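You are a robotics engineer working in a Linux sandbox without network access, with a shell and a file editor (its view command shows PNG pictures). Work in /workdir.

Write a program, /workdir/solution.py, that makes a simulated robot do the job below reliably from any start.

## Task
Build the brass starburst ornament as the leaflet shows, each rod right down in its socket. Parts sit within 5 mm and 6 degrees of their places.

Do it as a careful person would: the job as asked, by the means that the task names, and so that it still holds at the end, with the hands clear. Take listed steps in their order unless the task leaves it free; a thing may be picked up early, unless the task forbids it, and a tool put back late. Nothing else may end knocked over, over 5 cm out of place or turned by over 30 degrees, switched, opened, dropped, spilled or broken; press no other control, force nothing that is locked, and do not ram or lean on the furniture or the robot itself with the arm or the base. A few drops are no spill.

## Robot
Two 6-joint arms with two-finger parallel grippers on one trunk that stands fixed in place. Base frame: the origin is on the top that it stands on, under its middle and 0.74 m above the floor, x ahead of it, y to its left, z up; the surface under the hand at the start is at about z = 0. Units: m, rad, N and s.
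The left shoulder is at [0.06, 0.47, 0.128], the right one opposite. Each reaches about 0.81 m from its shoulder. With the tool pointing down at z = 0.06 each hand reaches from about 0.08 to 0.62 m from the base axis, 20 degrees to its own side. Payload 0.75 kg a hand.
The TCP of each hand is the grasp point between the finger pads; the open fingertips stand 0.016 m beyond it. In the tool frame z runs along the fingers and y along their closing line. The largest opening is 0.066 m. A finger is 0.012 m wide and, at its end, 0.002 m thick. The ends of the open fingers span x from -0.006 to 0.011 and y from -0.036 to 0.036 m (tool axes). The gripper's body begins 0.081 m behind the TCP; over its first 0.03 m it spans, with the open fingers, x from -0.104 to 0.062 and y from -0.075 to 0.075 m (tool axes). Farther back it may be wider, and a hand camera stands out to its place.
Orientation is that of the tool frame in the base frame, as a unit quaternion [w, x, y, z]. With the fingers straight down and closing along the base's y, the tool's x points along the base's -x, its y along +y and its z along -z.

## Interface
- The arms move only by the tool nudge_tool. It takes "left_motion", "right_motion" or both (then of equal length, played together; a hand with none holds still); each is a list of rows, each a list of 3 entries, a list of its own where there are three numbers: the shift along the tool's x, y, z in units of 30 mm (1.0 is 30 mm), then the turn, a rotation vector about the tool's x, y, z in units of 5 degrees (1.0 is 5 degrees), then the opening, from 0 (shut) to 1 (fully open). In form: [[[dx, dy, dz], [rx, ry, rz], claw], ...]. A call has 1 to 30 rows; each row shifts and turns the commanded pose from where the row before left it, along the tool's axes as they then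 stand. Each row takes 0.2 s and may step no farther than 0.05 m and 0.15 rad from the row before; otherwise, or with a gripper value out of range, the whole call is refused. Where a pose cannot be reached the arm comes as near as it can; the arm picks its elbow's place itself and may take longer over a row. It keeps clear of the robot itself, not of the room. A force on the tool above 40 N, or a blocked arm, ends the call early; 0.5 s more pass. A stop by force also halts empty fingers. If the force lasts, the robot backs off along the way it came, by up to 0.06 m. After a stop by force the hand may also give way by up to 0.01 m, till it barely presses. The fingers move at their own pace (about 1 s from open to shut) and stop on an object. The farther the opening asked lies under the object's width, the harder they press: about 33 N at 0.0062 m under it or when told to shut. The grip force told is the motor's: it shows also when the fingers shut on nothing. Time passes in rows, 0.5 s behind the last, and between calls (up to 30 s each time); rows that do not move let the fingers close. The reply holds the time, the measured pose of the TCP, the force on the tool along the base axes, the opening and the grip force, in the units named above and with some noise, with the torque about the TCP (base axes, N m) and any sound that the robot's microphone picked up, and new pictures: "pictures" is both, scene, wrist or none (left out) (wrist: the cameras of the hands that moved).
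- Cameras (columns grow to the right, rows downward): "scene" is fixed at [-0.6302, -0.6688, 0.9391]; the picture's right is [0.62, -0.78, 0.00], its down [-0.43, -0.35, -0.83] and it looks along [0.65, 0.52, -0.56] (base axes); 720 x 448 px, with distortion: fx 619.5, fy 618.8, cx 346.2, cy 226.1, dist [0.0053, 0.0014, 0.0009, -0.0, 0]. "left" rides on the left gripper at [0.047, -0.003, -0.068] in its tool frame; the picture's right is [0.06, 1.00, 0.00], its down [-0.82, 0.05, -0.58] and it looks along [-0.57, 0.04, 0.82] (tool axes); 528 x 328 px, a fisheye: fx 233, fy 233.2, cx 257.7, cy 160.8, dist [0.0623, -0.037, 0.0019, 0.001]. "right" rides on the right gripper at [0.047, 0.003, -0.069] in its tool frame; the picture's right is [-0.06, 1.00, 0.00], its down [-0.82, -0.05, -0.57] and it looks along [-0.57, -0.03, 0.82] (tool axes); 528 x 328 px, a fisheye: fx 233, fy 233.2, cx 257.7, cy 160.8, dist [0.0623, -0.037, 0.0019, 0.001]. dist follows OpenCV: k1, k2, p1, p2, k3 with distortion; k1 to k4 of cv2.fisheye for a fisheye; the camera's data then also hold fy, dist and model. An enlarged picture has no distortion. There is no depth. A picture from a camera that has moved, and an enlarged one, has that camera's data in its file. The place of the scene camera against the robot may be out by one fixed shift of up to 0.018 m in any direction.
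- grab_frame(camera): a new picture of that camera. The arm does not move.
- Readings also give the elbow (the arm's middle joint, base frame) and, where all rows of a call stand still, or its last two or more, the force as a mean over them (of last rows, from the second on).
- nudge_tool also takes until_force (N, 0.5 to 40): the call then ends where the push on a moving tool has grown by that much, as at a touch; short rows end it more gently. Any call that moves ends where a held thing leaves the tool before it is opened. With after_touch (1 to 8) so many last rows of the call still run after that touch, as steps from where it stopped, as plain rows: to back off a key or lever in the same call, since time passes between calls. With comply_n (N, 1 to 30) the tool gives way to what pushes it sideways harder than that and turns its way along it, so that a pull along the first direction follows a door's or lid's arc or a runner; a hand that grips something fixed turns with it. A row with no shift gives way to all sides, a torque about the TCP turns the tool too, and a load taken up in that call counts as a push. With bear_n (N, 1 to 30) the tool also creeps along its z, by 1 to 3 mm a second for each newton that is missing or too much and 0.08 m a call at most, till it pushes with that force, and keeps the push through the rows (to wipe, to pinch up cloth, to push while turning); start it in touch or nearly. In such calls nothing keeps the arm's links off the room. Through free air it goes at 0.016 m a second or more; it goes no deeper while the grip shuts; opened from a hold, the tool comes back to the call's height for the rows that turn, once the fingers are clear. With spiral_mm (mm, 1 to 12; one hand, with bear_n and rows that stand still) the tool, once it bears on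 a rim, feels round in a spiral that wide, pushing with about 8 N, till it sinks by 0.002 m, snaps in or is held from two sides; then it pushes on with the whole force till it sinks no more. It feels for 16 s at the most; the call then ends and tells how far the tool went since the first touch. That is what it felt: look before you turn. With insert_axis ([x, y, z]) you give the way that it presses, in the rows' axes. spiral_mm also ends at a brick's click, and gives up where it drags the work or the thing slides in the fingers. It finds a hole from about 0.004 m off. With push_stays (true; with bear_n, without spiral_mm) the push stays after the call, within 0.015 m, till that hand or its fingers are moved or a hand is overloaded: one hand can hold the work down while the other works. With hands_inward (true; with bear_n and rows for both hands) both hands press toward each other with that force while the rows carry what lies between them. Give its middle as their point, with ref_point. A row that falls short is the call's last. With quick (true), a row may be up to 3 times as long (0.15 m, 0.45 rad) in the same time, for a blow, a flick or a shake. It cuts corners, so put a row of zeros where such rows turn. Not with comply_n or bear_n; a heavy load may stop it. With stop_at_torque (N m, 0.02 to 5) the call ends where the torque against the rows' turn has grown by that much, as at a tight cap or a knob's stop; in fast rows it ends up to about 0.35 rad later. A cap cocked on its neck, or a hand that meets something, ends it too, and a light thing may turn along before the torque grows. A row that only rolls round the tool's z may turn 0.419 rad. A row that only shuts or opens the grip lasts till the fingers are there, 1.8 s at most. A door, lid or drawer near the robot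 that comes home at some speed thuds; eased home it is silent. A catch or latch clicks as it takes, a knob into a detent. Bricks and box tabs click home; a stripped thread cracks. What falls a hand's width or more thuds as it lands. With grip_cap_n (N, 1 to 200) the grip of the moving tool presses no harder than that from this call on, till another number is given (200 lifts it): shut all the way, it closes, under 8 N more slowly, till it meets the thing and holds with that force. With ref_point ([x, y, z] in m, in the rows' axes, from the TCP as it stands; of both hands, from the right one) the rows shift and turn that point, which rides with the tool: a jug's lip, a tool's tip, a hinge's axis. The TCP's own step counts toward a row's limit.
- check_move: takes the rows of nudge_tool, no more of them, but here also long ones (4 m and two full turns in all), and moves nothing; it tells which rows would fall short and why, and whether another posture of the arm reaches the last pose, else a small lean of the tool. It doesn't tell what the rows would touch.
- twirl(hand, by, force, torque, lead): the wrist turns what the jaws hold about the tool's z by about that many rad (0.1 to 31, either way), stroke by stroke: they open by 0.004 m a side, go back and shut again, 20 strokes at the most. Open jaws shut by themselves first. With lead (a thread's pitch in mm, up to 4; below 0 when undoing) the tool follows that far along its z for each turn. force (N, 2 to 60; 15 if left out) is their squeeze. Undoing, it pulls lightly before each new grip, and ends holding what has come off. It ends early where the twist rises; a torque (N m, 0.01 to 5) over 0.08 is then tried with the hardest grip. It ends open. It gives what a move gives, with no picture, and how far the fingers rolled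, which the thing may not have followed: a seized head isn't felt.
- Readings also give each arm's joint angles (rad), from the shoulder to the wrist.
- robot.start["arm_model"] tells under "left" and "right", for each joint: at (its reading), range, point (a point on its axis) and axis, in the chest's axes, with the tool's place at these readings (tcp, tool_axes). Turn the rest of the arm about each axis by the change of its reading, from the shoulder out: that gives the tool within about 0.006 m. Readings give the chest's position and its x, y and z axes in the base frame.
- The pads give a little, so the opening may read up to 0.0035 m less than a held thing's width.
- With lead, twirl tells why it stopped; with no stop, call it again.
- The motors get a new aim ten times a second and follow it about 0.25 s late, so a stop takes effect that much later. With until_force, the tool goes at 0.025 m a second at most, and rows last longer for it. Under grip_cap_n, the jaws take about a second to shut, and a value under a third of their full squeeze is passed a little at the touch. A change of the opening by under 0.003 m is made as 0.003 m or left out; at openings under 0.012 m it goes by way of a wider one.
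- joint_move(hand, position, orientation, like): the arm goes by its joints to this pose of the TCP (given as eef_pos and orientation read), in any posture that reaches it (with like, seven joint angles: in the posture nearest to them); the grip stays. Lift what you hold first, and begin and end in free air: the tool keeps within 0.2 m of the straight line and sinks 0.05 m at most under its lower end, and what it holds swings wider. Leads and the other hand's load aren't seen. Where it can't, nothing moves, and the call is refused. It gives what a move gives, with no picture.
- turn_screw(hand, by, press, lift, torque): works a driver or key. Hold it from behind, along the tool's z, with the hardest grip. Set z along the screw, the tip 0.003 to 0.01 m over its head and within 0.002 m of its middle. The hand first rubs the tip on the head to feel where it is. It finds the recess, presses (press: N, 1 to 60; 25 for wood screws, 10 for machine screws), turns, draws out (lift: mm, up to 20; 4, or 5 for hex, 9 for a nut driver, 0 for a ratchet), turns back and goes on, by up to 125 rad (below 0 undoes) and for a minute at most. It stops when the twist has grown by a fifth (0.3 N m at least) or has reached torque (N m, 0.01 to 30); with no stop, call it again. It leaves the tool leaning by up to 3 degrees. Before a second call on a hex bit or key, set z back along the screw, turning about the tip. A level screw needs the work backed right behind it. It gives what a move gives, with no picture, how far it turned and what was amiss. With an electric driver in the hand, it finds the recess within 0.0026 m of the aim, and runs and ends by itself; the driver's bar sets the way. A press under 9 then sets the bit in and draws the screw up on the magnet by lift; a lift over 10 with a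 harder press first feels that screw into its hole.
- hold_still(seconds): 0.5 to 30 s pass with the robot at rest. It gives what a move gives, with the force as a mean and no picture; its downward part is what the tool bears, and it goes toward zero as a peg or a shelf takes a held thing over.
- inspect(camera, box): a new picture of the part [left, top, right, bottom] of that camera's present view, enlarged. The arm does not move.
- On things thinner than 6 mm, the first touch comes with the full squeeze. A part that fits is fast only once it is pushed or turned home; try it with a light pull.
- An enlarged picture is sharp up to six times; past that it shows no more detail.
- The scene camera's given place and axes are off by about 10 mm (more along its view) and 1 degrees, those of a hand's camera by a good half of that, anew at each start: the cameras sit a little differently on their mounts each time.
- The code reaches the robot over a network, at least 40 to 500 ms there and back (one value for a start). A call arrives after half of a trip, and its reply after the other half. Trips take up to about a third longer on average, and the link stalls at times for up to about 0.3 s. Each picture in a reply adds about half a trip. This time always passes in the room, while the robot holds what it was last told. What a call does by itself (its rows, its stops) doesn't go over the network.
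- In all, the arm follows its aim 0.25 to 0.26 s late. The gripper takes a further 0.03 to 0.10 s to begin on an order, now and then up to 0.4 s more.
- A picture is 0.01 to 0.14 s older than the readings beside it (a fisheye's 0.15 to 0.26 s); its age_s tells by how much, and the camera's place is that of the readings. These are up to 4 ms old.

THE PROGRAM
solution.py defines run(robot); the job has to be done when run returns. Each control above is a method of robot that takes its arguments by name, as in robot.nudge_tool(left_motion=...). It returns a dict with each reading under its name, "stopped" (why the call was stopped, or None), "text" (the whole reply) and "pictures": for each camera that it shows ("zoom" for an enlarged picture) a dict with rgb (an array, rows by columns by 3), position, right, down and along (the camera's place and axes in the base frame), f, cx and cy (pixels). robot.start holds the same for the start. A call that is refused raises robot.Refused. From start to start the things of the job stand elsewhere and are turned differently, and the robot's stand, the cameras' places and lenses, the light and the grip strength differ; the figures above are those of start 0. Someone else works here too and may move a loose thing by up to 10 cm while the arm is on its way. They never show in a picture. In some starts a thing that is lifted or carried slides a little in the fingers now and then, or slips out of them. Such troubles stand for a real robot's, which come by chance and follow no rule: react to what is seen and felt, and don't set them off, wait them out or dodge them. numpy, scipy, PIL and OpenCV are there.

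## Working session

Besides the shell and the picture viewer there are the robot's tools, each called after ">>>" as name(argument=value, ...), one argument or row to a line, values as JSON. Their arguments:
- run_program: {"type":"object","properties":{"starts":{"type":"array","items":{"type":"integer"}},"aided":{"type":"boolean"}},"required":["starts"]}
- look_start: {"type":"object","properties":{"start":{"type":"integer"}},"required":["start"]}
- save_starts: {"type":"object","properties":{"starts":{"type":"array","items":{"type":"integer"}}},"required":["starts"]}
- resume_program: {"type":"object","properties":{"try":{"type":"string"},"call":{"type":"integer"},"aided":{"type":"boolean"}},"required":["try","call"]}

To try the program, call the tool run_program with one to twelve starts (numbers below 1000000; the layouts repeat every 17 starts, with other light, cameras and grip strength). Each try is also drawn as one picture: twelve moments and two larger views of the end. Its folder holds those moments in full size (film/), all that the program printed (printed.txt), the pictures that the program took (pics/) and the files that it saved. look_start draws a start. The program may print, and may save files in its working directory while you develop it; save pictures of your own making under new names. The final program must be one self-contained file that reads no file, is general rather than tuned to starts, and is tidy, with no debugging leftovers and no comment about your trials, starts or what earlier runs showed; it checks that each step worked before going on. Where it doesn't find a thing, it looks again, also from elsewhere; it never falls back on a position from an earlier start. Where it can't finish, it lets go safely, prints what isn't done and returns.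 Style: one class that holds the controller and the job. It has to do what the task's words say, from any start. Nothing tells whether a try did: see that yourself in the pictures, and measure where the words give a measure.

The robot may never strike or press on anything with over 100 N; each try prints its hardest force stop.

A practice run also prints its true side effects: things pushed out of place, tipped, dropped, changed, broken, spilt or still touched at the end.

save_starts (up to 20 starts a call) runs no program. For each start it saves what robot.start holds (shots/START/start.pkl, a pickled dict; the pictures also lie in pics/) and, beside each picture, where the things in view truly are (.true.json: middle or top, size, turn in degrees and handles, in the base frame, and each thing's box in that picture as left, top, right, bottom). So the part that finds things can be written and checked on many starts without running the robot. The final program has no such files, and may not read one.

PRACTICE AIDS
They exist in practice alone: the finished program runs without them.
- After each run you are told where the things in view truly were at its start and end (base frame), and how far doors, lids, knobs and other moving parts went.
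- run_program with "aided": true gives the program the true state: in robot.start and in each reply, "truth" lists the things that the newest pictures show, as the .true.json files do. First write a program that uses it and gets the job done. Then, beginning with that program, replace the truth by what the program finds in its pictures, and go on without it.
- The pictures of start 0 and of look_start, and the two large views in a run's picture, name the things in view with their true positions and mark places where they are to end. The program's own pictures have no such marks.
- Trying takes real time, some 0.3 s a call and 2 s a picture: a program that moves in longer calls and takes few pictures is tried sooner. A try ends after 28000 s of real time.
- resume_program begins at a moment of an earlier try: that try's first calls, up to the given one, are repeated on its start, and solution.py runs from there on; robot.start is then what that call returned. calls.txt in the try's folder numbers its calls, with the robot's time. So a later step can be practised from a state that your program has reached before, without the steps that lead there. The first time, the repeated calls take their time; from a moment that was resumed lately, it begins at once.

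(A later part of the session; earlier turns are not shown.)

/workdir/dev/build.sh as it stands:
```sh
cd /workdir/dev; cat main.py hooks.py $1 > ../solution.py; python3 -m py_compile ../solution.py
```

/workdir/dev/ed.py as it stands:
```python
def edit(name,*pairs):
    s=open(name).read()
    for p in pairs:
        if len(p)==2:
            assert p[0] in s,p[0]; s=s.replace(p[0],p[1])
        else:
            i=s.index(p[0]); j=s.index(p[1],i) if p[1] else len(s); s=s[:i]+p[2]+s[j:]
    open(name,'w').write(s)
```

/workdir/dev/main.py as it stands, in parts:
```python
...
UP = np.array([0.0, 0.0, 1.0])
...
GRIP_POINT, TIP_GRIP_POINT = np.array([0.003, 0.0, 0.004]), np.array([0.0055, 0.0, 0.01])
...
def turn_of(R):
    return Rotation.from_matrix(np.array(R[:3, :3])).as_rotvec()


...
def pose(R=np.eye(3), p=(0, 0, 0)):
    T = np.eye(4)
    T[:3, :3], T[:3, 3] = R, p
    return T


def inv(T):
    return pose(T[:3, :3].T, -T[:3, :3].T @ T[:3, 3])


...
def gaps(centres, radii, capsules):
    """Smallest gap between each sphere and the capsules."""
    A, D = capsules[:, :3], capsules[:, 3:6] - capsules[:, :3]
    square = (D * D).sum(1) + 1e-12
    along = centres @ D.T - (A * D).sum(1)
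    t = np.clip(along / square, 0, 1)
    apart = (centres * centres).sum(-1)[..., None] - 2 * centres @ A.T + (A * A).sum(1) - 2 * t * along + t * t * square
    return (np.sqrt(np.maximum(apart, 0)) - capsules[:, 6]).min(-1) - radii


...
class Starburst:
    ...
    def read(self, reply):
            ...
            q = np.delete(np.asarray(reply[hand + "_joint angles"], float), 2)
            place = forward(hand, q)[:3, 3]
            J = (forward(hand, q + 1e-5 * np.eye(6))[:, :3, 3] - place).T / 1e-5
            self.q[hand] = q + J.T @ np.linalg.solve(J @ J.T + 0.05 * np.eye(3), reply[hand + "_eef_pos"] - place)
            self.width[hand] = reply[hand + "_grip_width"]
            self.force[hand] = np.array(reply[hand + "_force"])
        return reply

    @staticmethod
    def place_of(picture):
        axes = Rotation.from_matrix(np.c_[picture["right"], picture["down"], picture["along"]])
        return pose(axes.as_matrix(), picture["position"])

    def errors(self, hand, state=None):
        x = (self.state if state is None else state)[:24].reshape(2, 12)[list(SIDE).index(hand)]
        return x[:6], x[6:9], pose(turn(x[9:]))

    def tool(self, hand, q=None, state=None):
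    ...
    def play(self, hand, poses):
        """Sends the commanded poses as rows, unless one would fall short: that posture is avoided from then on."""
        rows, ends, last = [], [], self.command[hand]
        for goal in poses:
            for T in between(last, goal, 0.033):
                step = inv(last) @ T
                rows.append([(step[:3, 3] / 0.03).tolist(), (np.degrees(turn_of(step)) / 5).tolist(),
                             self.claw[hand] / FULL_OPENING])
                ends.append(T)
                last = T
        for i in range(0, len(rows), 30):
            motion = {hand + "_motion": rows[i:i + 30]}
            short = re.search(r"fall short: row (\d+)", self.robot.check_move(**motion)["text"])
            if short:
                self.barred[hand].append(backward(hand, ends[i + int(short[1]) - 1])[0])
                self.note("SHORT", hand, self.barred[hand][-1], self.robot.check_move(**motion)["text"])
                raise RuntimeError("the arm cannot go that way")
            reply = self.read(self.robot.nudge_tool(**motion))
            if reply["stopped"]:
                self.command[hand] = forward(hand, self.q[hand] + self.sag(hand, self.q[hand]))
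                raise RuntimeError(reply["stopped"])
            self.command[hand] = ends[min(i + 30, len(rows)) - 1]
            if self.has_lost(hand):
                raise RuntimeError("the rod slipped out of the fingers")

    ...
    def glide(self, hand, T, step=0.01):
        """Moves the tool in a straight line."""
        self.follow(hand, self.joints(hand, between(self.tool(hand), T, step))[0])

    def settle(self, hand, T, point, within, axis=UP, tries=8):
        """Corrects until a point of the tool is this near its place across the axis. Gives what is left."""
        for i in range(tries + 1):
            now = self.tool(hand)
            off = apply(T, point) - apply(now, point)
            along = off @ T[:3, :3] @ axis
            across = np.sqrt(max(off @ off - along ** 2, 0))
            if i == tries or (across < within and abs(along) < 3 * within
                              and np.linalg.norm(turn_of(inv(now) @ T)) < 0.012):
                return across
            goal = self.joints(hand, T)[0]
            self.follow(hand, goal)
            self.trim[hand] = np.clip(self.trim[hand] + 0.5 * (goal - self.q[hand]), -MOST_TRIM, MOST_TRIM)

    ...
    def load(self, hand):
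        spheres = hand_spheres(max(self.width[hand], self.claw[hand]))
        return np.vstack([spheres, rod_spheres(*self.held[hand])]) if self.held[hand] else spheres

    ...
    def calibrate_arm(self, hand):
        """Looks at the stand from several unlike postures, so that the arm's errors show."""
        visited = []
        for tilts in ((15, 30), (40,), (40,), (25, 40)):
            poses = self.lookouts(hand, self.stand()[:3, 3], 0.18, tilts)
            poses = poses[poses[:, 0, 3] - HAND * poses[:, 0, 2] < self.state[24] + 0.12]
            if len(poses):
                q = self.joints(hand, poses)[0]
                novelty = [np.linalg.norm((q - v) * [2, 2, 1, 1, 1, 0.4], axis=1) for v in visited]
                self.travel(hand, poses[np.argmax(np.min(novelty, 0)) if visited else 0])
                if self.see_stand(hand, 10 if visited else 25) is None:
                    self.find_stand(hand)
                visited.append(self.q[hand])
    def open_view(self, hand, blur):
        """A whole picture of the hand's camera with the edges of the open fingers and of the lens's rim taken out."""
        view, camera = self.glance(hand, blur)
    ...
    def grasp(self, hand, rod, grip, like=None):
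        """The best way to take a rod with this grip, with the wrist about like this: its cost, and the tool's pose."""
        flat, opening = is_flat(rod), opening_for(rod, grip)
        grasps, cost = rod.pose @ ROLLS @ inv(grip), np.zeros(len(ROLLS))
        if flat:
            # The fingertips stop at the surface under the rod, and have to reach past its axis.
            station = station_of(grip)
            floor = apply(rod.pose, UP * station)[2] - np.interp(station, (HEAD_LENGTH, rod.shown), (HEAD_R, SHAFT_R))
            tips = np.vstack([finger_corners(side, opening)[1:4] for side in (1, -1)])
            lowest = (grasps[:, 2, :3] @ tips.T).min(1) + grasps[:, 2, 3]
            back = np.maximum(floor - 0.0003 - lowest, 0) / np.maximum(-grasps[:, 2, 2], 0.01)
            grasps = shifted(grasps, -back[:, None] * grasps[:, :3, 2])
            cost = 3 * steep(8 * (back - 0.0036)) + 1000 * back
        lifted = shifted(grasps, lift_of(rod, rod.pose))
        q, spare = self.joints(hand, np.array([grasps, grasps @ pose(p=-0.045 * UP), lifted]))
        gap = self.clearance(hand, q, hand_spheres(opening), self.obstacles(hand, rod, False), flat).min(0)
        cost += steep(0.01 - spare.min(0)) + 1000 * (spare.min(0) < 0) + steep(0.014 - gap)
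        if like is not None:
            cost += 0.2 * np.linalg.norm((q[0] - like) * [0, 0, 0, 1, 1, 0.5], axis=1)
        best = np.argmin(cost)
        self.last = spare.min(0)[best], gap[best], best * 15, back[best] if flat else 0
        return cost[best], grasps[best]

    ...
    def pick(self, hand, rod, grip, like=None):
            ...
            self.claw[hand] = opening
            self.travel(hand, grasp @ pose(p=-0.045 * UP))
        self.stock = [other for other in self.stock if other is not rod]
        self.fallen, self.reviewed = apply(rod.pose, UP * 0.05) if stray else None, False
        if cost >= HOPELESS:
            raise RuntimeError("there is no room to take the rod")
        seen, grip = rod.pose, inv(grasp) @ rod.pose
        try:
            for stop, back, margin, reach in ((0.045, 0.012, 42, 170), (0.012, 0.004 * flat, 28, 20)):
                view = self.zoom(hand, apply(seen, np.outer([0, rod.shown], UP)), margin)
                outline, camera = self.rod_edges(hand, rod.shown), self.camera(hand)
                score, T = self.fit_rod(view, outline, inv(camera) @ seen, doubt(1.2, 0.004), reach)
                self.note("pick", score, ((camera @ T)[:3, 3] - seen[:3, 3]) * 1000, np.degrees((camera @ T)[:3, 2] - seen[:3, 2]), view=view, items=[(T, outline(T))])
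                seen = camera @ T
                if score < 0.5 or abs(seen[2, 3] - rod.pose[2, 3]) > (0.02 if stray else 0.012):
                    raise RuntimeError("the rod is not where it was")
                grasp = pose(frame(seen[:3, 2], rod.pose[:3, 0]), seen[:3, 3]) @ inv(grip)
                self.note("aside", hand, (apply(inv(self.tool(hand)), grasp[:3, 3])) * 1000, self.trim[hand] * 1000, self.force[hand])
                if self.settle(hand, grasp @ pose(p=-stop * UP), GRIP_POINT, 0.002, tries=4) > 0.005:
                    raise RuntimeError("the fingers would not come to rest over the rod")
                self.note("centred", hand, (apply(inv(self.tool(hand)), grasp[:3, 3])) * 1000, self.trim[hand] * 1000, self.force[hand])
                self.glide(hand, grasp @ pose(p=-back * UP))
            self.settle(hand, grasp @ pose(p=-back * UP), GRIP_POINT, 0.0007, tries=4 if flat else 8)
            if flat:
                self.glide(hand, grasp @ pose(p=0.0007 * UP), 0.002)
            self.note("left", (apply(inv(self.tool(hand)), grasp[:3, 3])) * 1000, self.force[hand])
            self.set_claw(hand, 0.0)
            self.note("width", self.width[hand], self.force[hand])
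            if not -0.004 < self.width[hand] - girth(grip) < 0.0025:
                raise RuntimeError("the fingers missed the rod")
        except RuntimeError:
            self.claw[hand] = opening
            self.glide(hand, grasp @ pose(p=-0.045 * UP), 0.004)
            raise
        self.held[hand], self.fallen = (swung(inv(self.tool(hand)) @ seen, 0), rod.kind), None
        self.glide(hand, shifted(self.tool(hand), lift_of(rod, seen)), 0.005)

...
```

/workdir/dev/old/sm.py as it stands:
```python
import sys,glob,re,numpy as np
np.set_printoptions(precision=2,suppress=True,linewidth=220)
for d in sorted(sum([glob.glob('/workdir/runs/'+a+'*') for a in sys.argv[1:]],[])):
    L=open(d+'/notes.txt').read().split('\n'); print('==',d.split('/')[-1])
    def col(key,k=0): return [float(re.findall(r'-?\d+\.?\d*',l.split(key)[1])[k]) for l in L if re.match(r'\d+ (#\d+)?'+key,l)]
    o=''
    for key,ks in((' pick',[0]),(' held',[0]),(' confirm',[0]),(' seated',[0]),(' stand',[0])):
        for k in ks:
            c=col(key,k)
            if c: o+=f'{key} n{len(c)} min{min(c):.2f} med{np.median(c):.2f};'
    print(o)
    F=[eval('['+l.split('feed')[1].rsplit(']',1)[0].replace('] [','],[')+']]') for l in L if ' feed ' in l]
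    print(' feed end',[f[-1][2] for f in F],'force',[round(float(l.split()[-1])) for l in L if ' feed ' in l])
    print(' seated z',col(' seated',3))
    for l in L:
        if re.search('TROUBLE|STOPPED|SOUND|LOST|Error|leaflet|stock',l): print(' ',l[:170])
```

```bash
cd /workdir/dev; cat sm.py; cat hooks.py | head -80; ls /workdir; ls /workdir/tries 2>/dev/null | tail -30
```

```text
import sys,glob,re,numpy as np
np.set_printoptions(precision=2,suppress=True,linewidth=220)
num=lambda s:[float(x) for x in re.findall(r'-?\d+\.?\d*(?:e-?\d+)?',s)]
for d in sorted(sum([glob.glob('/workdir/runs/'+a+'*') for a in sys.argv[1:]],[])):
    L=open(d+'/notes.txt').read().split('\n'); print('==',d.split('/')[-1])
    def rows(key): return [num(l.split(key,1)[1]) for l in L if re.match(r'\d+ +(#\d+ +)?'+key+' ',l)]
    o=''
    for key in ('pick','held','confirm','stand'):
        c=[r[0] for r in rows(key)]
        if c: o+=f' {key} n{len(c)} min{min(c):.2f} med{np.median(c):.2f};'
    print(o, 'inserts',len(rows('INSERT')),'feeds',sum(' feed True' in l for l in L),'/',sum(' feed ' in l for l in L))
    ends=[num(L[i-1].split('tip')[1]) for i,l in enumerate(L) if ' feed True' in l]
    rel=[num(L[i+1].split('socket')[1]) for i,l in enumerate(L) if ' feed True' in l and 'socket' in L[i+1]]
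    if ends: print(' end z',[round(e[2],1) for e in ends],'F',[round(e[3]) for e in ends],'off max',max(r[0] for r in rows('off')))
    if rel: print(' release min score',min(min(r[1:3]) for r in rel),'lift',[round(r[3]) for r in rel])
    for l in L:
        if re.search('TROUBLE|SHORT|STOPPED|SOUND|LOST|Error|REVIEW|LAY|DROP',l): print(' ',l[:200])
    print(' ',[l.split()[4][:4] for l in L if 'leaflet' in l][:1],[''.join(x[0] for x in sorted(eval(l[l.index('['):]))) for l in L if ' stock ' in l])

from types import SimpleNamespace
def Rod(share=1, **k): return SimpleNamespace(share=share, **k)
import sys, pickle, time, traceback
np.set_printoptions(precision=2, suppress=True, linewidth=220)
_view_of = view_of
def view_of(picture, *a):
    v = _view_of(picture, *a); v['pic'] = picture; return v

class Dev(Starburst):
    def __init__(self, robot):
        self.log = []; self.moves = []; self.n = 0; self.file = open('notes.txt', 'w'); self.t0 = time.time()
        super().__init__(robot)
    def read(self, reply):
        self.now = reply.get('time_s'); self.truth = reply.get('truth')
        if 'sound' in reply.get('text', '') or 'hear' in reply.get('text', ''): self.note('SOUND', [l for l in reply['text'].split('\n') if 'sound' in l or 'hear' in l])
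        if 'out of reach' in reply.get('text', ''): self.note('SHORT AFTER ALL', [l for l in reply['text'].split('\n') if 'reach' in l])
        if reply.get('stopped'): self.note('STOPPED', reply['stopped'])
        return super().read(reply)
    def note(self, *words, view=None, items=()):
        tag = ''
        if view is not None:
            self.n += 1; tag = f'#{self.n}'
            im = np.ascontiguousarray(view['pic']['rgb'][:, :, ::-1]).copy()
            for T, E in items:
                if len(E):
                    for q in trace(view, T, E)[1]: cv2.circle(im, tuple(int(c) for c in np.round(np.clip(q, -9, 999))), 0, (0, 255, 0), -1)
            cv2.putText(im, f'{tag} {words[0]}', (4, 16), 0, .55, (0, 0, 255), 1, 16)
            cv2.imwrite(f'o{self.n:03d}.jpg', im, [1, 93])
            self.log.append(dict(n=self.n, words=words, pic={k: (v if k != 'rgb' else cv2.imencode('.png', v)[1]) for k, v in view['pic'].items()}, items=[T for T, E in items], **self.snapshot()))
        print(f'{self.now:.0f}', tag, *[round(float(w), 4 if abs(w) < .1 else 2) if isinstance(w, (float, np.floating)) else w for w in words], file=self.file, flush=True)
    def play(self, hand, poses, **o):
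        q0 = self.q[hand].copy(); r = super().play(hand, poses, **o)
        self.moves.append((self.now, hand, q0, backward(hand, np.array(poses))[0], self.q[hand].copy(), self.force[hand], self.trim[hand].copy(), bool(self.held[hand]), sys._getframe(2).f_code.co_name)); return r
    def snapshot(self):
        return pickle.loads(pickle.dumps({k: v for k, v in self.__dict__.items() if k in ('q', 'width', 'force', 'command', 'trim', 'claw', 'mount', 'state', 'covariance', 'stand_known', 'boxes', 'stock', 'held', 'filled', 'sites', 'working', 'target', 'fallen', 'prepared', 'reviewed', 'stand_moved', 'vain_searches')}))
    def save(self):
        pickle.dump(self.log, open('log.pkl', 'wb')); pickle.dump(self.moves, open('moves.pkl', 'wb')); print('real', round(time.time() - self.t0), 'cpu', round(time.process_time()))

def run(robot):
    job = Dev(robot)
    try: experiment(job)
    except Exception: print(traceback.format_exc(),file=job.file,flush=True); print(traceback.format_exc()[-100:])
    job.save()
__pycache__
dev
pics
runs
shots
solution.py
start0
```

```bash
cd /workdir/dev; cat > fo.py <<'E'
import glob,re,sys,numpy as np
num=lambda s:[float(x) for x in re.findall(r'-?\d+\.?\d*(?:e-?\d+)?',s)]
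rows=[]
for d in sorted(glob.glob('/workdir/runs/030*')):
    L=open(d+'/notes.txt').read().split('\n'); cur=None; F=[]
    for l in L:
        if ' PICK ' in l: cur=l.split()[4]; F=[]
        elif ' centred ' in l: F.append(num(l)[-3:])
        elif re.match(r'\d+ +left ',l) and F: F.append(num(l)[-3:]); rows.append((cur,np.array(F)))
for k in ('table','left','right'):
    R=[r for c,r in rows if c==k and len(r)==3]
    d1=np.array([r[1]-r[0] for r in R]); d2=np.array([r[2]-r[1] for r in R])
    print(k,len(R),'d1 norm',np.percentile(np.linalg.norm(d1,axis=1),[50,90,100]).round(1),'d2',np.percentile(np.linalg.norm(d2,axis=1),[50,90,100]).round(1),'abs',np.percentile([np.linalg.norm(r[2]) for r in R],[50,90,100]).round(1))
E
python3 fo.py; grep -n "STOPPED" /workdir/runs/030*/notes.txt | cut -c1-260 | awk -F'STOPPED' '{print $2}' | sed 's/[0-9.]\+/N/g' | sort | uniq -c; grep -n -B8 -A3 "STOPPED" /workdir/runs/030*202*/notes.txt | cut -c1-200 | sed -n 1,90p
```

```text
table 62 d1 norm [ 3.1  7.  11.2] d2 [ 3.9 13.6 37.9] abs [ 3.6 14.4 37.6]
left 68 d1 norm [2.3 3.8 5.2] d2 [2.1 3.4 5.1] abs [1.8 2.7 3.5]
right 60 d1 norm [2.7 4.  5.4] d2 [1.9 3.4 4.9] abs [1.6 2.6 3.5]
      2  stopped in row N (left hand): the held thing left the tool; the commanded pose is now the measured one
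      7  stopped in row N (right hand): the force on the tool passed its limit at N N (the readings are from after the stop); the commanded pose is now the measured one
      1  stopped in row N (right hand): the held thing left the tool; the commanded pose is now the measured one
315-965  PICK right black table [ 0.05 -0.02  0.01] -104.0 0.0058 0.6 0.0629 0.0211 0 0.0003
316-981 #179 pick 0.57 [-0.16 -2.43 -6.51] [ 0.14 -2.56 -1.84]
317-981  aside right [ 0.39 -7.08 53.53] [ 1.23  2.68 -3.1   3.33 -0.39 -0.37] [-0.8  0.4  0.6]
318-983  centred right [ 1.12  0.33 44.42] [ 3.38  0.82 -2.    7.63  3.79  2.09] [ 1.   2.4 -1.2]
319-985 #180 pick 0.64 [0.59 0.12 4.41] [-0.35  0.13 -3.46]
320-985  aside right [ 0.68 -1.25 11.68] [ 3.38  0.82 -2.    7.63  3.79  2.09] [0.  0.8 1. ]
321-987  centred right [ 0.93  0.26 11.09] [ 5.15 -1.45  1.92  6.74  3.22  2.42] [ 1.2  3.  -0.8]
322-994  left [ 0.96 -0.56 10.81] [  3.5 -11.1  28.4]
323:995  STOPPED stopped in row 1 (right hand): the force on the tool passed its limit at 45 N (the readings are from after the stop); the commanded pose is now the measured one
324-997  TROUBLE stopped in row 1 (right hand): the force on the tool passed its limit at 45 N (the readings are from after the stop); the commanded pose is now the measured one
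325-1004 #181 stand right 0.76 [-0.18 -0.04  0.7 ] [-0.07 -0.16 -0.08]
326-1004 #182 socket 4 0.17 2.43 21.22
--
461-1416 #253 lying 0.81 [ 305.67 -379.78    9.76  288.56 -466.91    3.82]
462-1416  PICK right white table [ 0.31 -0.37  0.01] 78.0 0.0058 38.12 0.0289 -0.0027 210 0.004
463-1426 #254 pick 0.91 [-0.29 -1.18  2.27] [-0.28  0.09 -0.64]
464-1426  aside right [ 0.95 -3.24 47.3 ] [  0.67  -3.74  10.87  12.   -10.2   -8.13] [ 0.2  3.3 -1.2]
465-1428  centred right [-0.81 -0.63 47.98] [ -0.78   3.38  12.34   2.5  -12.     6.6 ] [1.2 1.8 0.1]
466-1429 #255 pick 0.79 [-0.44 -1.1   0.65] [ 1.8  -0.06 -3.25]
467-1429  aside right [-1.74 -1.51 16.53] [ -0.78   3.38  12.34   2.5  -12.     6.6 ] [-0.5 -0.2  0.7]
468-1433  centred right [-2.06 -2.   12.32] [ 10.1   14.45  11.85 -12.   -12.    12.  ] [ 1.2 -0.8 -2. ]
469:1440  STOPPED stopped in row 4 (right hand): the force on the tool passed its limit at 46 N (the readings are from after the stop); the commanded pose is now the measured one
470-1442  TROUBLE stopped in row 4 (right hand): the force on the tool passed its limit at 46 N (the readings are from after the stop); the commanded pose is now the measured one
471-1448 #256 stand right 0.76 [-0.3  -0.12  0.69] [ 0.48 -0.05  0.09]
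472-1448 #257 socket 10 0.45 2.63 4.78
--
484-1490 #268 lying 0.86 [ 305.8  -379.82    8.4   288.52 -466.97    3.18]
485-1490  PICK right white table [ 0.31 -0.37  0.01] 78.0 0.0058 38.37 0.029 -0.0027 210 0.004
486-1500 #269 pick 0.91 [-0.61 -1.8   2.29] [ 0.52 -0.01 -1.51]
487-1500  aside right [-1.42 -4.76 39.45] [ -7.37  20.    11.53 -12.   -12.    12.  ] [0.2 1.5 0.8]
488-1503  centred right [-1.42 -0.29 44.26] [-4.32  0.44  1.26  5.33 -2.68 -2.92] [ 0.5 -0.4 -1.6]
489-1505 #270 pick 0.81 [-0.41 -0.9   0.96] [ 1.57  0.04 -3.18]
490-1505  aside right [-0.62 -3.51 13.51] [-4.32  0.44  1.26  5.33 -2.68 -2.92] [-0.6  1.1  1.3]
491-1506  centred right [-1.18 -0.98 11.86] [-4.82  0.49  0.05  5.12 -4.26 -3.73] [ 1.6  1.7 -1.3]
492:1510  STOPPED stopped in row 1 (right hand): the force on the tool passed its limit at 49 N (the readings are from after the stop); the commanded pose is now the measured one
493-1513  TROUBLE stopped in row 1 (right hand): the force on the tool passed its limit at 49 N (the readings are from after the stop); the commanded pose is now the measured one
494-1519 #271 stand right 0.75 [-0.67  0.12 -0.35] [0.46 0.01 0.14]
495-1519 #272 socket 10 0.5 3.61 9.08
--
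507-1560 #283 lying 0.85 [ 306.45 -379.98    9.34  288.59 -467.02    4.23]
508-1560  PICK right white table [ 0.31 -0.37  0.01] 78.0 0.0058 40.49 0.0294 -0.0031 210 0.004
509-1570 #284 pick 0.86 [-0.67 -1.26  2.1 ] [ 0.    0.04 -0.73]
510-1570  aside right [ 3.62  0.62 42.46] [-4.99  9.12 -1.73 -6.36 -8.77  5.05] [1.1 2.3 0. ]
511-1573  centred right [ 0.48 -0.08 43.35] [-1.34 -0.88  1.63 -3.6  -2.41 -1.69] [ 1.6  0.4 -0.5]
512-1574 #285 pick 0.8 [-0.7  -0.91  0.81] [ 1.87 -0.08 -3.15]
513-1574  aside right [ 2.72 -0.5  13.27] [-1.34 -0.88  1.63 -3.6  -2.41 -1.69] [-0.2  0.7  1.2]
514-1577  centred right [ 0.66 -0.22 11.71] [-4.11 -3.86  3.61  2.28 -1.62 -6.01] [ 1.2  3.4 -1.1]
515:1579  STOPPED stopped in row 3 (right hand): the force on the tool passed its limit at 58 N (the readings are from after the stop); the commanded pose is now the measured one
516-1582  TROUBLE stopped in row 3 (right hand): the force on the tool passed its limit at 58 N (the readings are from after the stop); the commanded pose is now the measured one
517-1588 #286 stand right 0.77 [ 0.03 -0.66  0.05] [ 0.43 -0.06  0.09]
518-1588 #287 socket 10 0.36 2.61 3.5
--
530-1629 #298 lying 0.86 [ 305.64 -379.56    8.81  288.2  -466.69    3.77]
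531-1629  PICK right white table [ 0.31 -0.37  0.01] 78.0 0.0058 36.91 0.0291 -0.0025 210 0.004
532-1639 #299 pick 0.84 [ 0.39 -1.74  2.24] [-0.17  0.08 -0.87]
533-1639  aside right [-0.09 -1.11 44.19] [-4.11 -3.86  3.61  2.28 -1.62 -6.01] [ 0.8  1.7 -0.4]
534-1641  centred right [-0.8   0.75 45.25] [-2.64 -1.1   2.38  3.49 -1.16 -3.15] [ 0.9  2.  -0.3]
535-1642 #300 pick 0.76 [-0.97 -0.91  0.36] [ 2.05 -0.11 -3.09]
536-1642  aside right [-1.41 -1.53 14.47] [-2.64 -1.1   2.38  3.49 -1.16 -3.15] [-0.6  0.9  1.7]
537-1643  centred right [-1.82 -0.43 11.63] [-1.29 -0.91  1.07  4.32 -2.33 -4.99] [ 2.6  1.5 -0.5]
538:1646  STOPPED stopped in row 4 (right hand): the force on the tool passed its limit at 62 N (the readings are from after the stop); the commanded pose is now the measured one
539-1649  TROUBLE stopped in row 4 (right hand): the force on the tool passed its limit at 62 N (the readings are from after the stop); the commanded pose is now the measured one
540-1654 #301 stand right 0.75 [ 0.21 -0.75  0.07] [ 0.41 -0.09  0.07]
541-1654 #302 socket 10 0.32 2.78 -2.01
--
553-1696 #313 lying 0.87 [ 305.59 -379.63    8.07  288.11 -466.76    3.08]
554-1696  PICK right white table [ 0.31 -0.37  0.01] 78.0 0.0058 36.57 0.0291 -0.0024 210 0.004
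555-1706 #314 pick 0.84 [ 0.27 -1.99  2.  ] [-0.14  0.06 -0.68]
556-1706  aside right [ 2.55 -2.3  44.87] [-1.29 -0.91  1.07  4.32 -2.33 -4.99] [ 1.2  2.3 -0.4]
557-1708  centred right [ 0.52 -1.06 45.97] [-4.89  1.28  0.07  3.09 -3.6  -5.12] [ 0.8  2.9 -1.4]
558-1709 #315 pick 0.78 [-0.95 -0.96  1.1 ] [ 1.76 -0.05 -3.24]
559-1709  aside right [ 0.73 -1.   13.27] [-4.89  1.28  0.07  3.09 -3.6  -5.12] [0.3 0.3 0.2]
560-1711  centred right [-0.28 -0.09 12.11] [-6.82  1.27 -0.77  6.74 -5.09 -8.35] [1.2 1.7 0.1]
561:1713  STOPPED stopped in row 3 (right hand): the force on the tool passed its limit at 55 N (the readings are from after the stop); the commanded pose is now the measured one
562-1716  TROUBLE stopped in row 3 (right hand): the force on the tool passed its limit at 55 N (the readings are from after the stop); the commanded pose is now the measured one
563-1722 #316 stand right 0.78 [ 0.26 -0.56  0.14] [ 0.39 -0.13  0.11]
564-1722 #317 socket 10 0.44 2.21 8.58
--
656-2171 #405 lying 0.82 [ 305.9  -379.97    6.04  287.77 -467.03    2.43]
657-2171  PICK right white table [ 0.31 -0.37  0.01] 78.0 0.0058 36.54 0.0293 -0.0024 210 0.004
658-2181 #406 pick 0.86 [ 0.18 -1.87  2.19] [-0.02  0.04 -0.75]
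659-2181  aside right [ 0.95 -1.8  43.95] [-6.82  1.27 -0.77  6.74 -5.09 -8.35] [2.8 1.5 0. ]
660-2182  centred right [ 0.01 -0.68 45.93] [-8.82  2.51 -0.15  3.73 -7.96 -3.86] [0.2 2.  0.1]
661-2184 #407 pick 0.79 [-0.76 -0.2   0.16] [ 1.92 -0.14 -2.78]
662-2184  aside right [-1.11 -1.71 13.69] [-8.82  2.51 -0.15  3.73 -7.96 -3.86] [0.6 0.9 1.6]
663-2186  centred right [-1.36 -0.95 10.62] [-1.14  2.58 -2.88 -1.49 -3.8   2.94] [-1.2 -1.1  0.7]
664:2192  STOPPED stopped in row 3 (right hand): the force on the tool passed its limit at 57 N (the readings are from after the stop); the commanded pose is now the measured one
665-2195  TROUBLE stopped in row 3 (right hand): the force on the tool passed its limit at 57 N (the readings are from after the stop); the commanded pose is now the measured one
666-2201 #408 stand right 0.77 [-0.3  -0.42  0.1 ] [ 0.45 -0.09  0.15]
667-2201 #409 socket 10 0.45 3.25 7.43
```

```bash
cd /workdir/dev; cat > fo2.py <<'E'
import glob,re,sys,numpy as np,pickle,collections
np.set_printoptions(precision=1,suppress=True,linewidth=200)
num=lambda s:[float(x) for x in re.findall(r'-?\d+\.?\d*(?:e-?\d+)?',s)]
mx=collections.defaultdict(list)
for d in sorted(glob.glob('/workdir/runs/030*')):
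    L=open(d+'/notes.txt').read().split('\n'); cur=None
    for i,l in enumerate(L):
        if ' PICK ' in l: cur=l
        elif re.match(r'\d+ +left ',l) and ' table ' in cur:
            v=num(l)[1:]
            if np.linalg.norm(v[3:])>8: print(d[-3:],cur[cur.index(']')+1:],'|',v,'|',L[i+1][:50],'|',L[i+2][:40])
    try: M=pickle.load(open(d+'/moves.pkl','rb'))
    except Exception: continue
    for m in M: mx[(m[-1],m[-2])].append(np.linalg.norm(m[5]))
for k,v in mx.items(): print(k,len(v),np.percentile(v,[50,99,99.9,100]))
E
python3 fo2.py
```

```text
201  -90.0 0.0058 1.3 0.0353 0.0171 345 0.0007 | [-0.24, 0.07, 3.78, -5.5, -8.7, 17.6] | 854  width 0.0046 [-3.  -4.9 12.4] | 858  LAY right [-90.1 -90.1] [ 0.47 -0.2
202  -104.0 0.0058 0.6 0.0629 0.0211 0 0.0003 | [0.96, -0.56, 10.81, 3.5, -11.1, 28.4] | 995  STOPPED stopped in row 1 (right hand): the fo | 997  TROUBLE stopped in row 1 (right han
202  -104.0 0.0058 0.56 0.0638 0.022 0 0.0003 | [-0.7, -0.36, 10.33, 4.6, -7.1, 27.9] | 1100  width 0.0046 [  3.2 -10.9  28.1] | 1103  LAY right [-104.27 -104.27] [ 0.21
202  -56.0 0.0146 0.74 0.0663 0.03 0 0.0002 | [-1.5, -0.03, 1.47, 2.1, -3.7, 10.2] | 1188  width 0.0133 [ 0.2 -4.3 10.5] | 1191 #217 held 0.21 0 [ 4.55  0.05 10.58
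202  78.0 0.0058 42.72 0.0236 -0.0037 225 0.0038 | [1.28, 0.54, 2.49, -26.2, -2.3, 26.9] | 2280  width 0.0045 [-5.  -0.6  6.6] | 2282  LAY right [78.09 78.09] [ 0.32 -0.
204  -90.0 0.0146 0.52 0.0459 0.0173 0 0.0 | [-0.13, -0.16, -0.01, -1.2, 1.5, 8.8] | 452  width 0.0133 [-2.4 -0.1 14.6] | 456  LAY left [-90.12 -90.12] [0.06 0.2 
205  -56.0 0.0146 1.77 0.0185 0.0151 0 0.0002 | [-0.3, -0.64, 0.7, -4.6, 8.6, 10.9] | 484  width 0.0135 [-2.   2.6  6.6] | 486 #74 held 0.14 0 [ 3.92  0.24 13.74] 
205  -104.0 0.0058 0.19 0.0711 0.0226 0 0.0 | [0.94, 0.77, 4.37, 0.0, 0.7, 10.1] | 840  width 0.0047 [-2.3  0.1 11.2] | 843  LAY right [-103.89 -103.89] [ 0.06 
206  -104.0 0.0058 5.88 0.0686 0.0092 330 0.0026 | [0.5, -1.54, 5.74, 8.1, -2.3, 23.6] | 283  width 0.0047 [ 5.3 -1.7 17.4] | 286  LAY left [-104.21 -104.21] [ 0.32 -
207  -104.0 0.0058 4.41 0.0206 0.0244 330 0.003 | [-0.19, 2.09, 1.46, -5.1, -7.0, 8.1] | 1035  width 0.0045 [-1.2 -2.1  1.7] | 1038  LAY right [-104.09 -104.09] [ 0.14
207  -90.0 0.0058 6.34 0.0698 0.0098 15 0.0029 | [-0.02, 0.76, 3.27, 2.1, -0.9, 9.6] | 1471  width 0.0047 [3. 1. 8.] | 1474  LAY right [-89.77 -89.77] [ 0.46 -
210  118.0 0.0058 27.96 0.0431 -0.0017 180 0.0032 | [-0.63, 3.72, 5.83, -0.4, -2.6, 20.4] | 480  width 0.0046 [ 0.2 -2.4 19. ] | 484  LAY left [117.35 117.35] [0.06 0.24
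210  -104.0 0.0058 0.0737 0.0751 0.0277 0 0.0 | [0.02, -0.03, 4.42, -0.8, 0.6, 11.6] | 1346  width 0.0046 [ 0.5 -0.5 12.6] | 1349  LAY right [-103.59 -103.59] [ 0.33
210  -104.0 0.0146 0.0653 0.0623 0.0284 0 0.0 | [-0.01, -0.52, 1.26, 1.5, 1.1, 12.5] | 2106  width 0.0135 [ 0.   0.1 12.3] | 2109  LAY left [-103.67 -103.67] [0.07 0
('dropping', False) 2651 [ 2.3 13.6 32.2 40.5]
('calibrate_camera', False) 72 [2.8 4.4 4.5 4.6]
('pick', False) 171 [ 2.6 18.5 28.4 30.3]
('dropping', True) 2232 [ 2.5  7.9 10.  10.8]
('release', True) 118 [1.8 5.9 6.5 6.5]
('lay_down', True) 15 [1.2 2.6 2.6 2.6]
```

```bash
cd /workdir/dev; cp main.py main_030.py; cat > e31.py <<'E'
from ed import edit
edit('main.py',
('''    """Smallest gap between each sphere and the capsules."""
    A, D =''','''    """Smallest gap between each sphere and the capsules."""
    if centres.size * len(capsules) > 3e6 and len(capsules) > 1:
        return np.minimum(*[gaps(centres, radii, part) for part in np.array_split(capsules, 2)])
    A, D ='''),
('''        """Sends the commanded poses as rows, unless one would fall short: that posture is avoided from then on."""''',
 '''        """Sends the commanded poses as rows. A posture that is out of reach or blocked is avoided from then on."""'''),
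('''self.q[hand] + self.sag(hand, self.q[hand]))
                raise RuntimeError(reply["stopped"])''','''self.q[hand] + self.sag(hand, self.q[hand]))
                if "left the tool" not in reply["stopped"]:
                    self.barred[hand].append(self.q[hand])
                raise RuntimeError(reply["stopped"])'''),
('''    @staticmethod
    def sag(hand, q):''','''    def presses(self, hand):
        return np.linalg.norm(self.force[hand]) > 15

    @staticmethod
    def sag(hand, q):'''),
('''        """Corrects until a point of the tool is this near its place across the axis. Gives what is left."""''',
 '''        """Corrects until a point of the tool is this near its place across the axis, or till the hand meets something.

        Gives how far aside the point is left.
        """'''),
('''            if i == tries or (across < within and abs(along) < 3 * within
                              and np.linalg.norm(turn_of(inv(now) @ T)) < 0.012):
                return across''','''            there = across < within and abs(along) < 3 * within and np.linalg.norm(turn_of(inv(now) @ T)) < 0.012
            if there or i == tries or self.presses(hand):
                return across'''),
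('''            for stop, back, margin, reach in ((0.045, 0.012, 42, 170), (0.012, 0.004 * flat, 28, 20)):''',
 '''            for stop, back, margin, reach, least in ((0.045, 0.012, 42, 170, 0.5),
                                                     (0.012, 0.004 * flat, 28, 20, 0.3 if stray else 0.5)):'''),
('''                if score < 0.5 or abs(seen[2, 3]''','''                if score < least or abs(seen[2, 3]'''),
('''            if flat:
                self.glide(hand, grasp @ pose(p=0.0007 * UP), 0.002)''','''            if flat and not self.presses(hand):
                self.glide(hand, grasp @ pose(p=0.0007 * UP), 0.002)'''),
('''                raise RuntimeError("the fingers missed the rod")''','''                if stray:
                    self.barred[hand].append(self.q[hand])
                raise RuntimeError("the fingers missed the rod")'''),
('''                visited.append(self.q[hand])
    def open_view''','''                visited.append(self.q[hand])

    def open_view'''),
)
E
python3 e31.py; diff main_030.py main.py | head -90; cat exp6.py; cat final.py; sed -i "s/'cpu', round(time.process_time()))/'cpu', round(time.process_time()), 'rss', __import__('resource').getrusage(0).ru_maxrss \/\/ 1024)/" hooks.py; grep -n rss hooks.py
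```

```text
159a160,161
>     if centres.size * len(capsules) > 3e6 and len(capsules) > 1:
>         return np.minimum(*[gaps(centres, radii, part) for part in np.array_split(capsules, 2)])
785c787
<         """Sends the commanded poses as rows, unless one would fall short: that posture is avoided from then on."""
---
>         """Sends the commanded poses as rows. A posture that is out of reach or blocked is avoided from then on."""
803a806,807
>                 if "left the tool" not in reply["stopped"]:
>                     self.barred[hand].append(self.q[hand])
811a816,818
>     def presses(self, hand):
>         return np.linalg.norm(self.force[hand]) > 15
> 
833c840,843
<         """Corrects until a point of the tool is this near its place across the axis. Gives what is left."""
---
>         """Corrects until a point of the tool is this near its place across the axis, or till the hand meets something.
> 
>         Gives how far aside the point is left.
>         """
839,840c849,850
<             if i == tries or (across < within and abs(along) < 3 * within
<                               and np.linalg.norm(turn_of(inv(now) @ T)) < 0.012):
---
>             there = across < within and abs(along) < 3 * within and np.linalg.norm(turn_of(inv(now) @ T)) < 0.012
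>             if there or i == tries or self.presses(hand):
1116a1127
> 
1440c1451,1452
<             for stop, back, margin, reach in ((0.045, 0.012, 42, 170), (0.012, 0.004 * flat, 28, 20)):
---
>             for stop, back, margin, reach, least in ((0.045, 0.012, 42, 170, 0.5),
>                                                      (0.012, 0.004 * flat, 28, 20, 0.3 if stray else 0.5)):
1446c1458
<                 if score < 0.5 or abs(seen[2, 3] - rod.pose[2, 3]) > (0.02 if stray else 0.012):
---
>                 if score < least or abs(seen[2, 3] - rod.pose[2, 3]) > (0.02 if stray else 0.012):
1455c1467
<             if flat:
---
>             if flat and not self.presses(hand):
1460a1473,1474
>                 if stray:
>                     self.barred[hand].append(self.q[hand])
def experiment(s):
    """Even starts: one drop in every second carry.  Odd starts: wrong beliefs about the stand and blocks."""
    seed = int(abs(s.robot.start['left_eef_pos'][0]) * 1e4) + int(s.robot.start['pictures']['scene']['rgb'][::50, ::50].sum())
    rng = np.random.default_rng(seed)
    drops = {int(rng.integers(0, 3)), int(rng.integers(3, 7)), int(rng.integers(7, 10)), int(rng.integers(10, 13))}
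    follow, total = s.follow, [0]
    def dropping(hand, path, *a, **o):
        n = len(s.filled)
        if s.held[hand] and n in drops and sys._getframe(1).f_code.co_name == 'travel' and len(path) > 5:
            drops.discard(n); k = int(rng.integers(1, len(path) - 2))
            follow(hand, path[:k]); s.note('DROP', n, s.tool(hand)[:3, 3])
            s.claw[hand] = 0.022; follow(hand, path[k:k + 3]); s.set_claw(hand, 0.0)
            raise RuntimeError('dropped')
        return follow(hand, path, *a, **o)
    s.follow = dropping
    s.build()
import re, ast, sys
src = open('main.py').read().rstrip() + '\n\n\ndef run(robot):\n    Starburst(robot).build()\n'
text = '\n'.join(l.rstrip() for l in src.split('\n') if not re.search(r'self\.note\(|def note\(|self\.last = ', l))
text = re.sub(r'\n\n\n+(    )', r'\n\n\1', text)
open(sys.argv[1], 'w').write(text)
tree = ast.parse(text)
loads = {n.id for n in ast.walk(tree) if isinstance(n, ast.Name) and isinstance(n.ctx, ast.Load)} | {n.attr for n in ast.walk(tree) if isinstance(n, ast.Attribute) and isinstance(n.ctx, ast.Load)}
for n in ast.walk(tree):
    if isinstance(n, ast.FunctionDef):
        if n.name not in loads and n.name not in ('run', '__init__'): print('unused function', n.name)
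        used = {m.id for m in ast.walk(n) if isinstance(m, ast.Name) and isinstance(m.ctx, ast.Load)}
        for v in ({m.id for m in ast.walk(n) if isinstance(m, ast.Name) and isinstance(m.ctx, ast.Store)} | {a.arg for a in n.args.args}) - used - {'_'}: print('unused', v, 'in', n.name)
    if isinstance(n, ast.Attribute) and isinstance(n.ctx, ast.Store) and n.attr not in loads: print('unused attr', n.attr)
for n in tree.body:
    if isinstance(n, ast.Assign):
        for m in ast.walk(n):
            if isinstance(m, ast.Name) and isinstance(m.ctx, ast.Store) and m.id not in loads: print('unused const', m.id)
print(len(text.split('\n')), 'lines; over 120:', [i + 1 for i, l in enumerate(text.split('\n')) if len(l) > 120])
38:        pickle.dump(self.log, open('log.pkl', 'wb')); pickle.dump(self.moves, open('moves.pkl', 'wb')); print('real', round(time.time() - self.t0), 'cpu', round(time.process_time()), 'rss', __import__('resource').getrusage(0).ru_maxrss // 1024)
```

```bash
cd /workdir/dev; cat > e32.py <<'E'
from ed import edit
edit('main.py',
('''GRIP_POINT, 0.002, tries=4) > 0.005:''','''GRIP_POINT, 0.002, tries=4) > 0.005 or self.presses(hand):'''),
)
E
python3 e32.py; python3 final.py /tmp/x.py; sh build.sh exp6.py; python3 -m py_compile ../solution.py; free -m
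```

```text
unused const _
1728 lines; over 120: [1442]
               total        used        free      shared  buff/cache   available
Mem:            3984         396        3588          13         249        3588
Swap:              0           0           0
```

```bash
cd /workdir/dev; cat > e33.py <<'E'
from ed import edit
edit('main.py',
('''                if self.settle(hand, grasp @ pose(p=-stop * UP), GRIP_POINT, 0.002, tries=4) > 0.005 or self.presses(hand):''',
'''                aside = self.settle(hand, grasp @ pose(p=-stop * UP), GRIP_POINT, 0.002, tries=4)
                if aside > 0.005 or self.presses(hand):'''),
)
E
python3 e33.py; python3 final.py /tmp/x.py; grep -n "^_\|, _ =\|_, " /tmp/x.py | head -5; sh build.sh exp6.py; python3 -m py_compile ../solution.py
```

```text
unused const _
1729 lines; over 120: []
534:    _, px, n = trace(view, T, E)
565:        _, px, n = trace(view, T, E)
576:    return [T for _, T in sorted(found, key=lambda f: -f[0])[:keep]]
670:    T, _ = fit(sight.view, sight.outline, T, T, doubt(0.8, 0.003), (5, 4, 3, 2, 1.5, 1.5))
819:        _, wrist, T = chain(hand, q)
```

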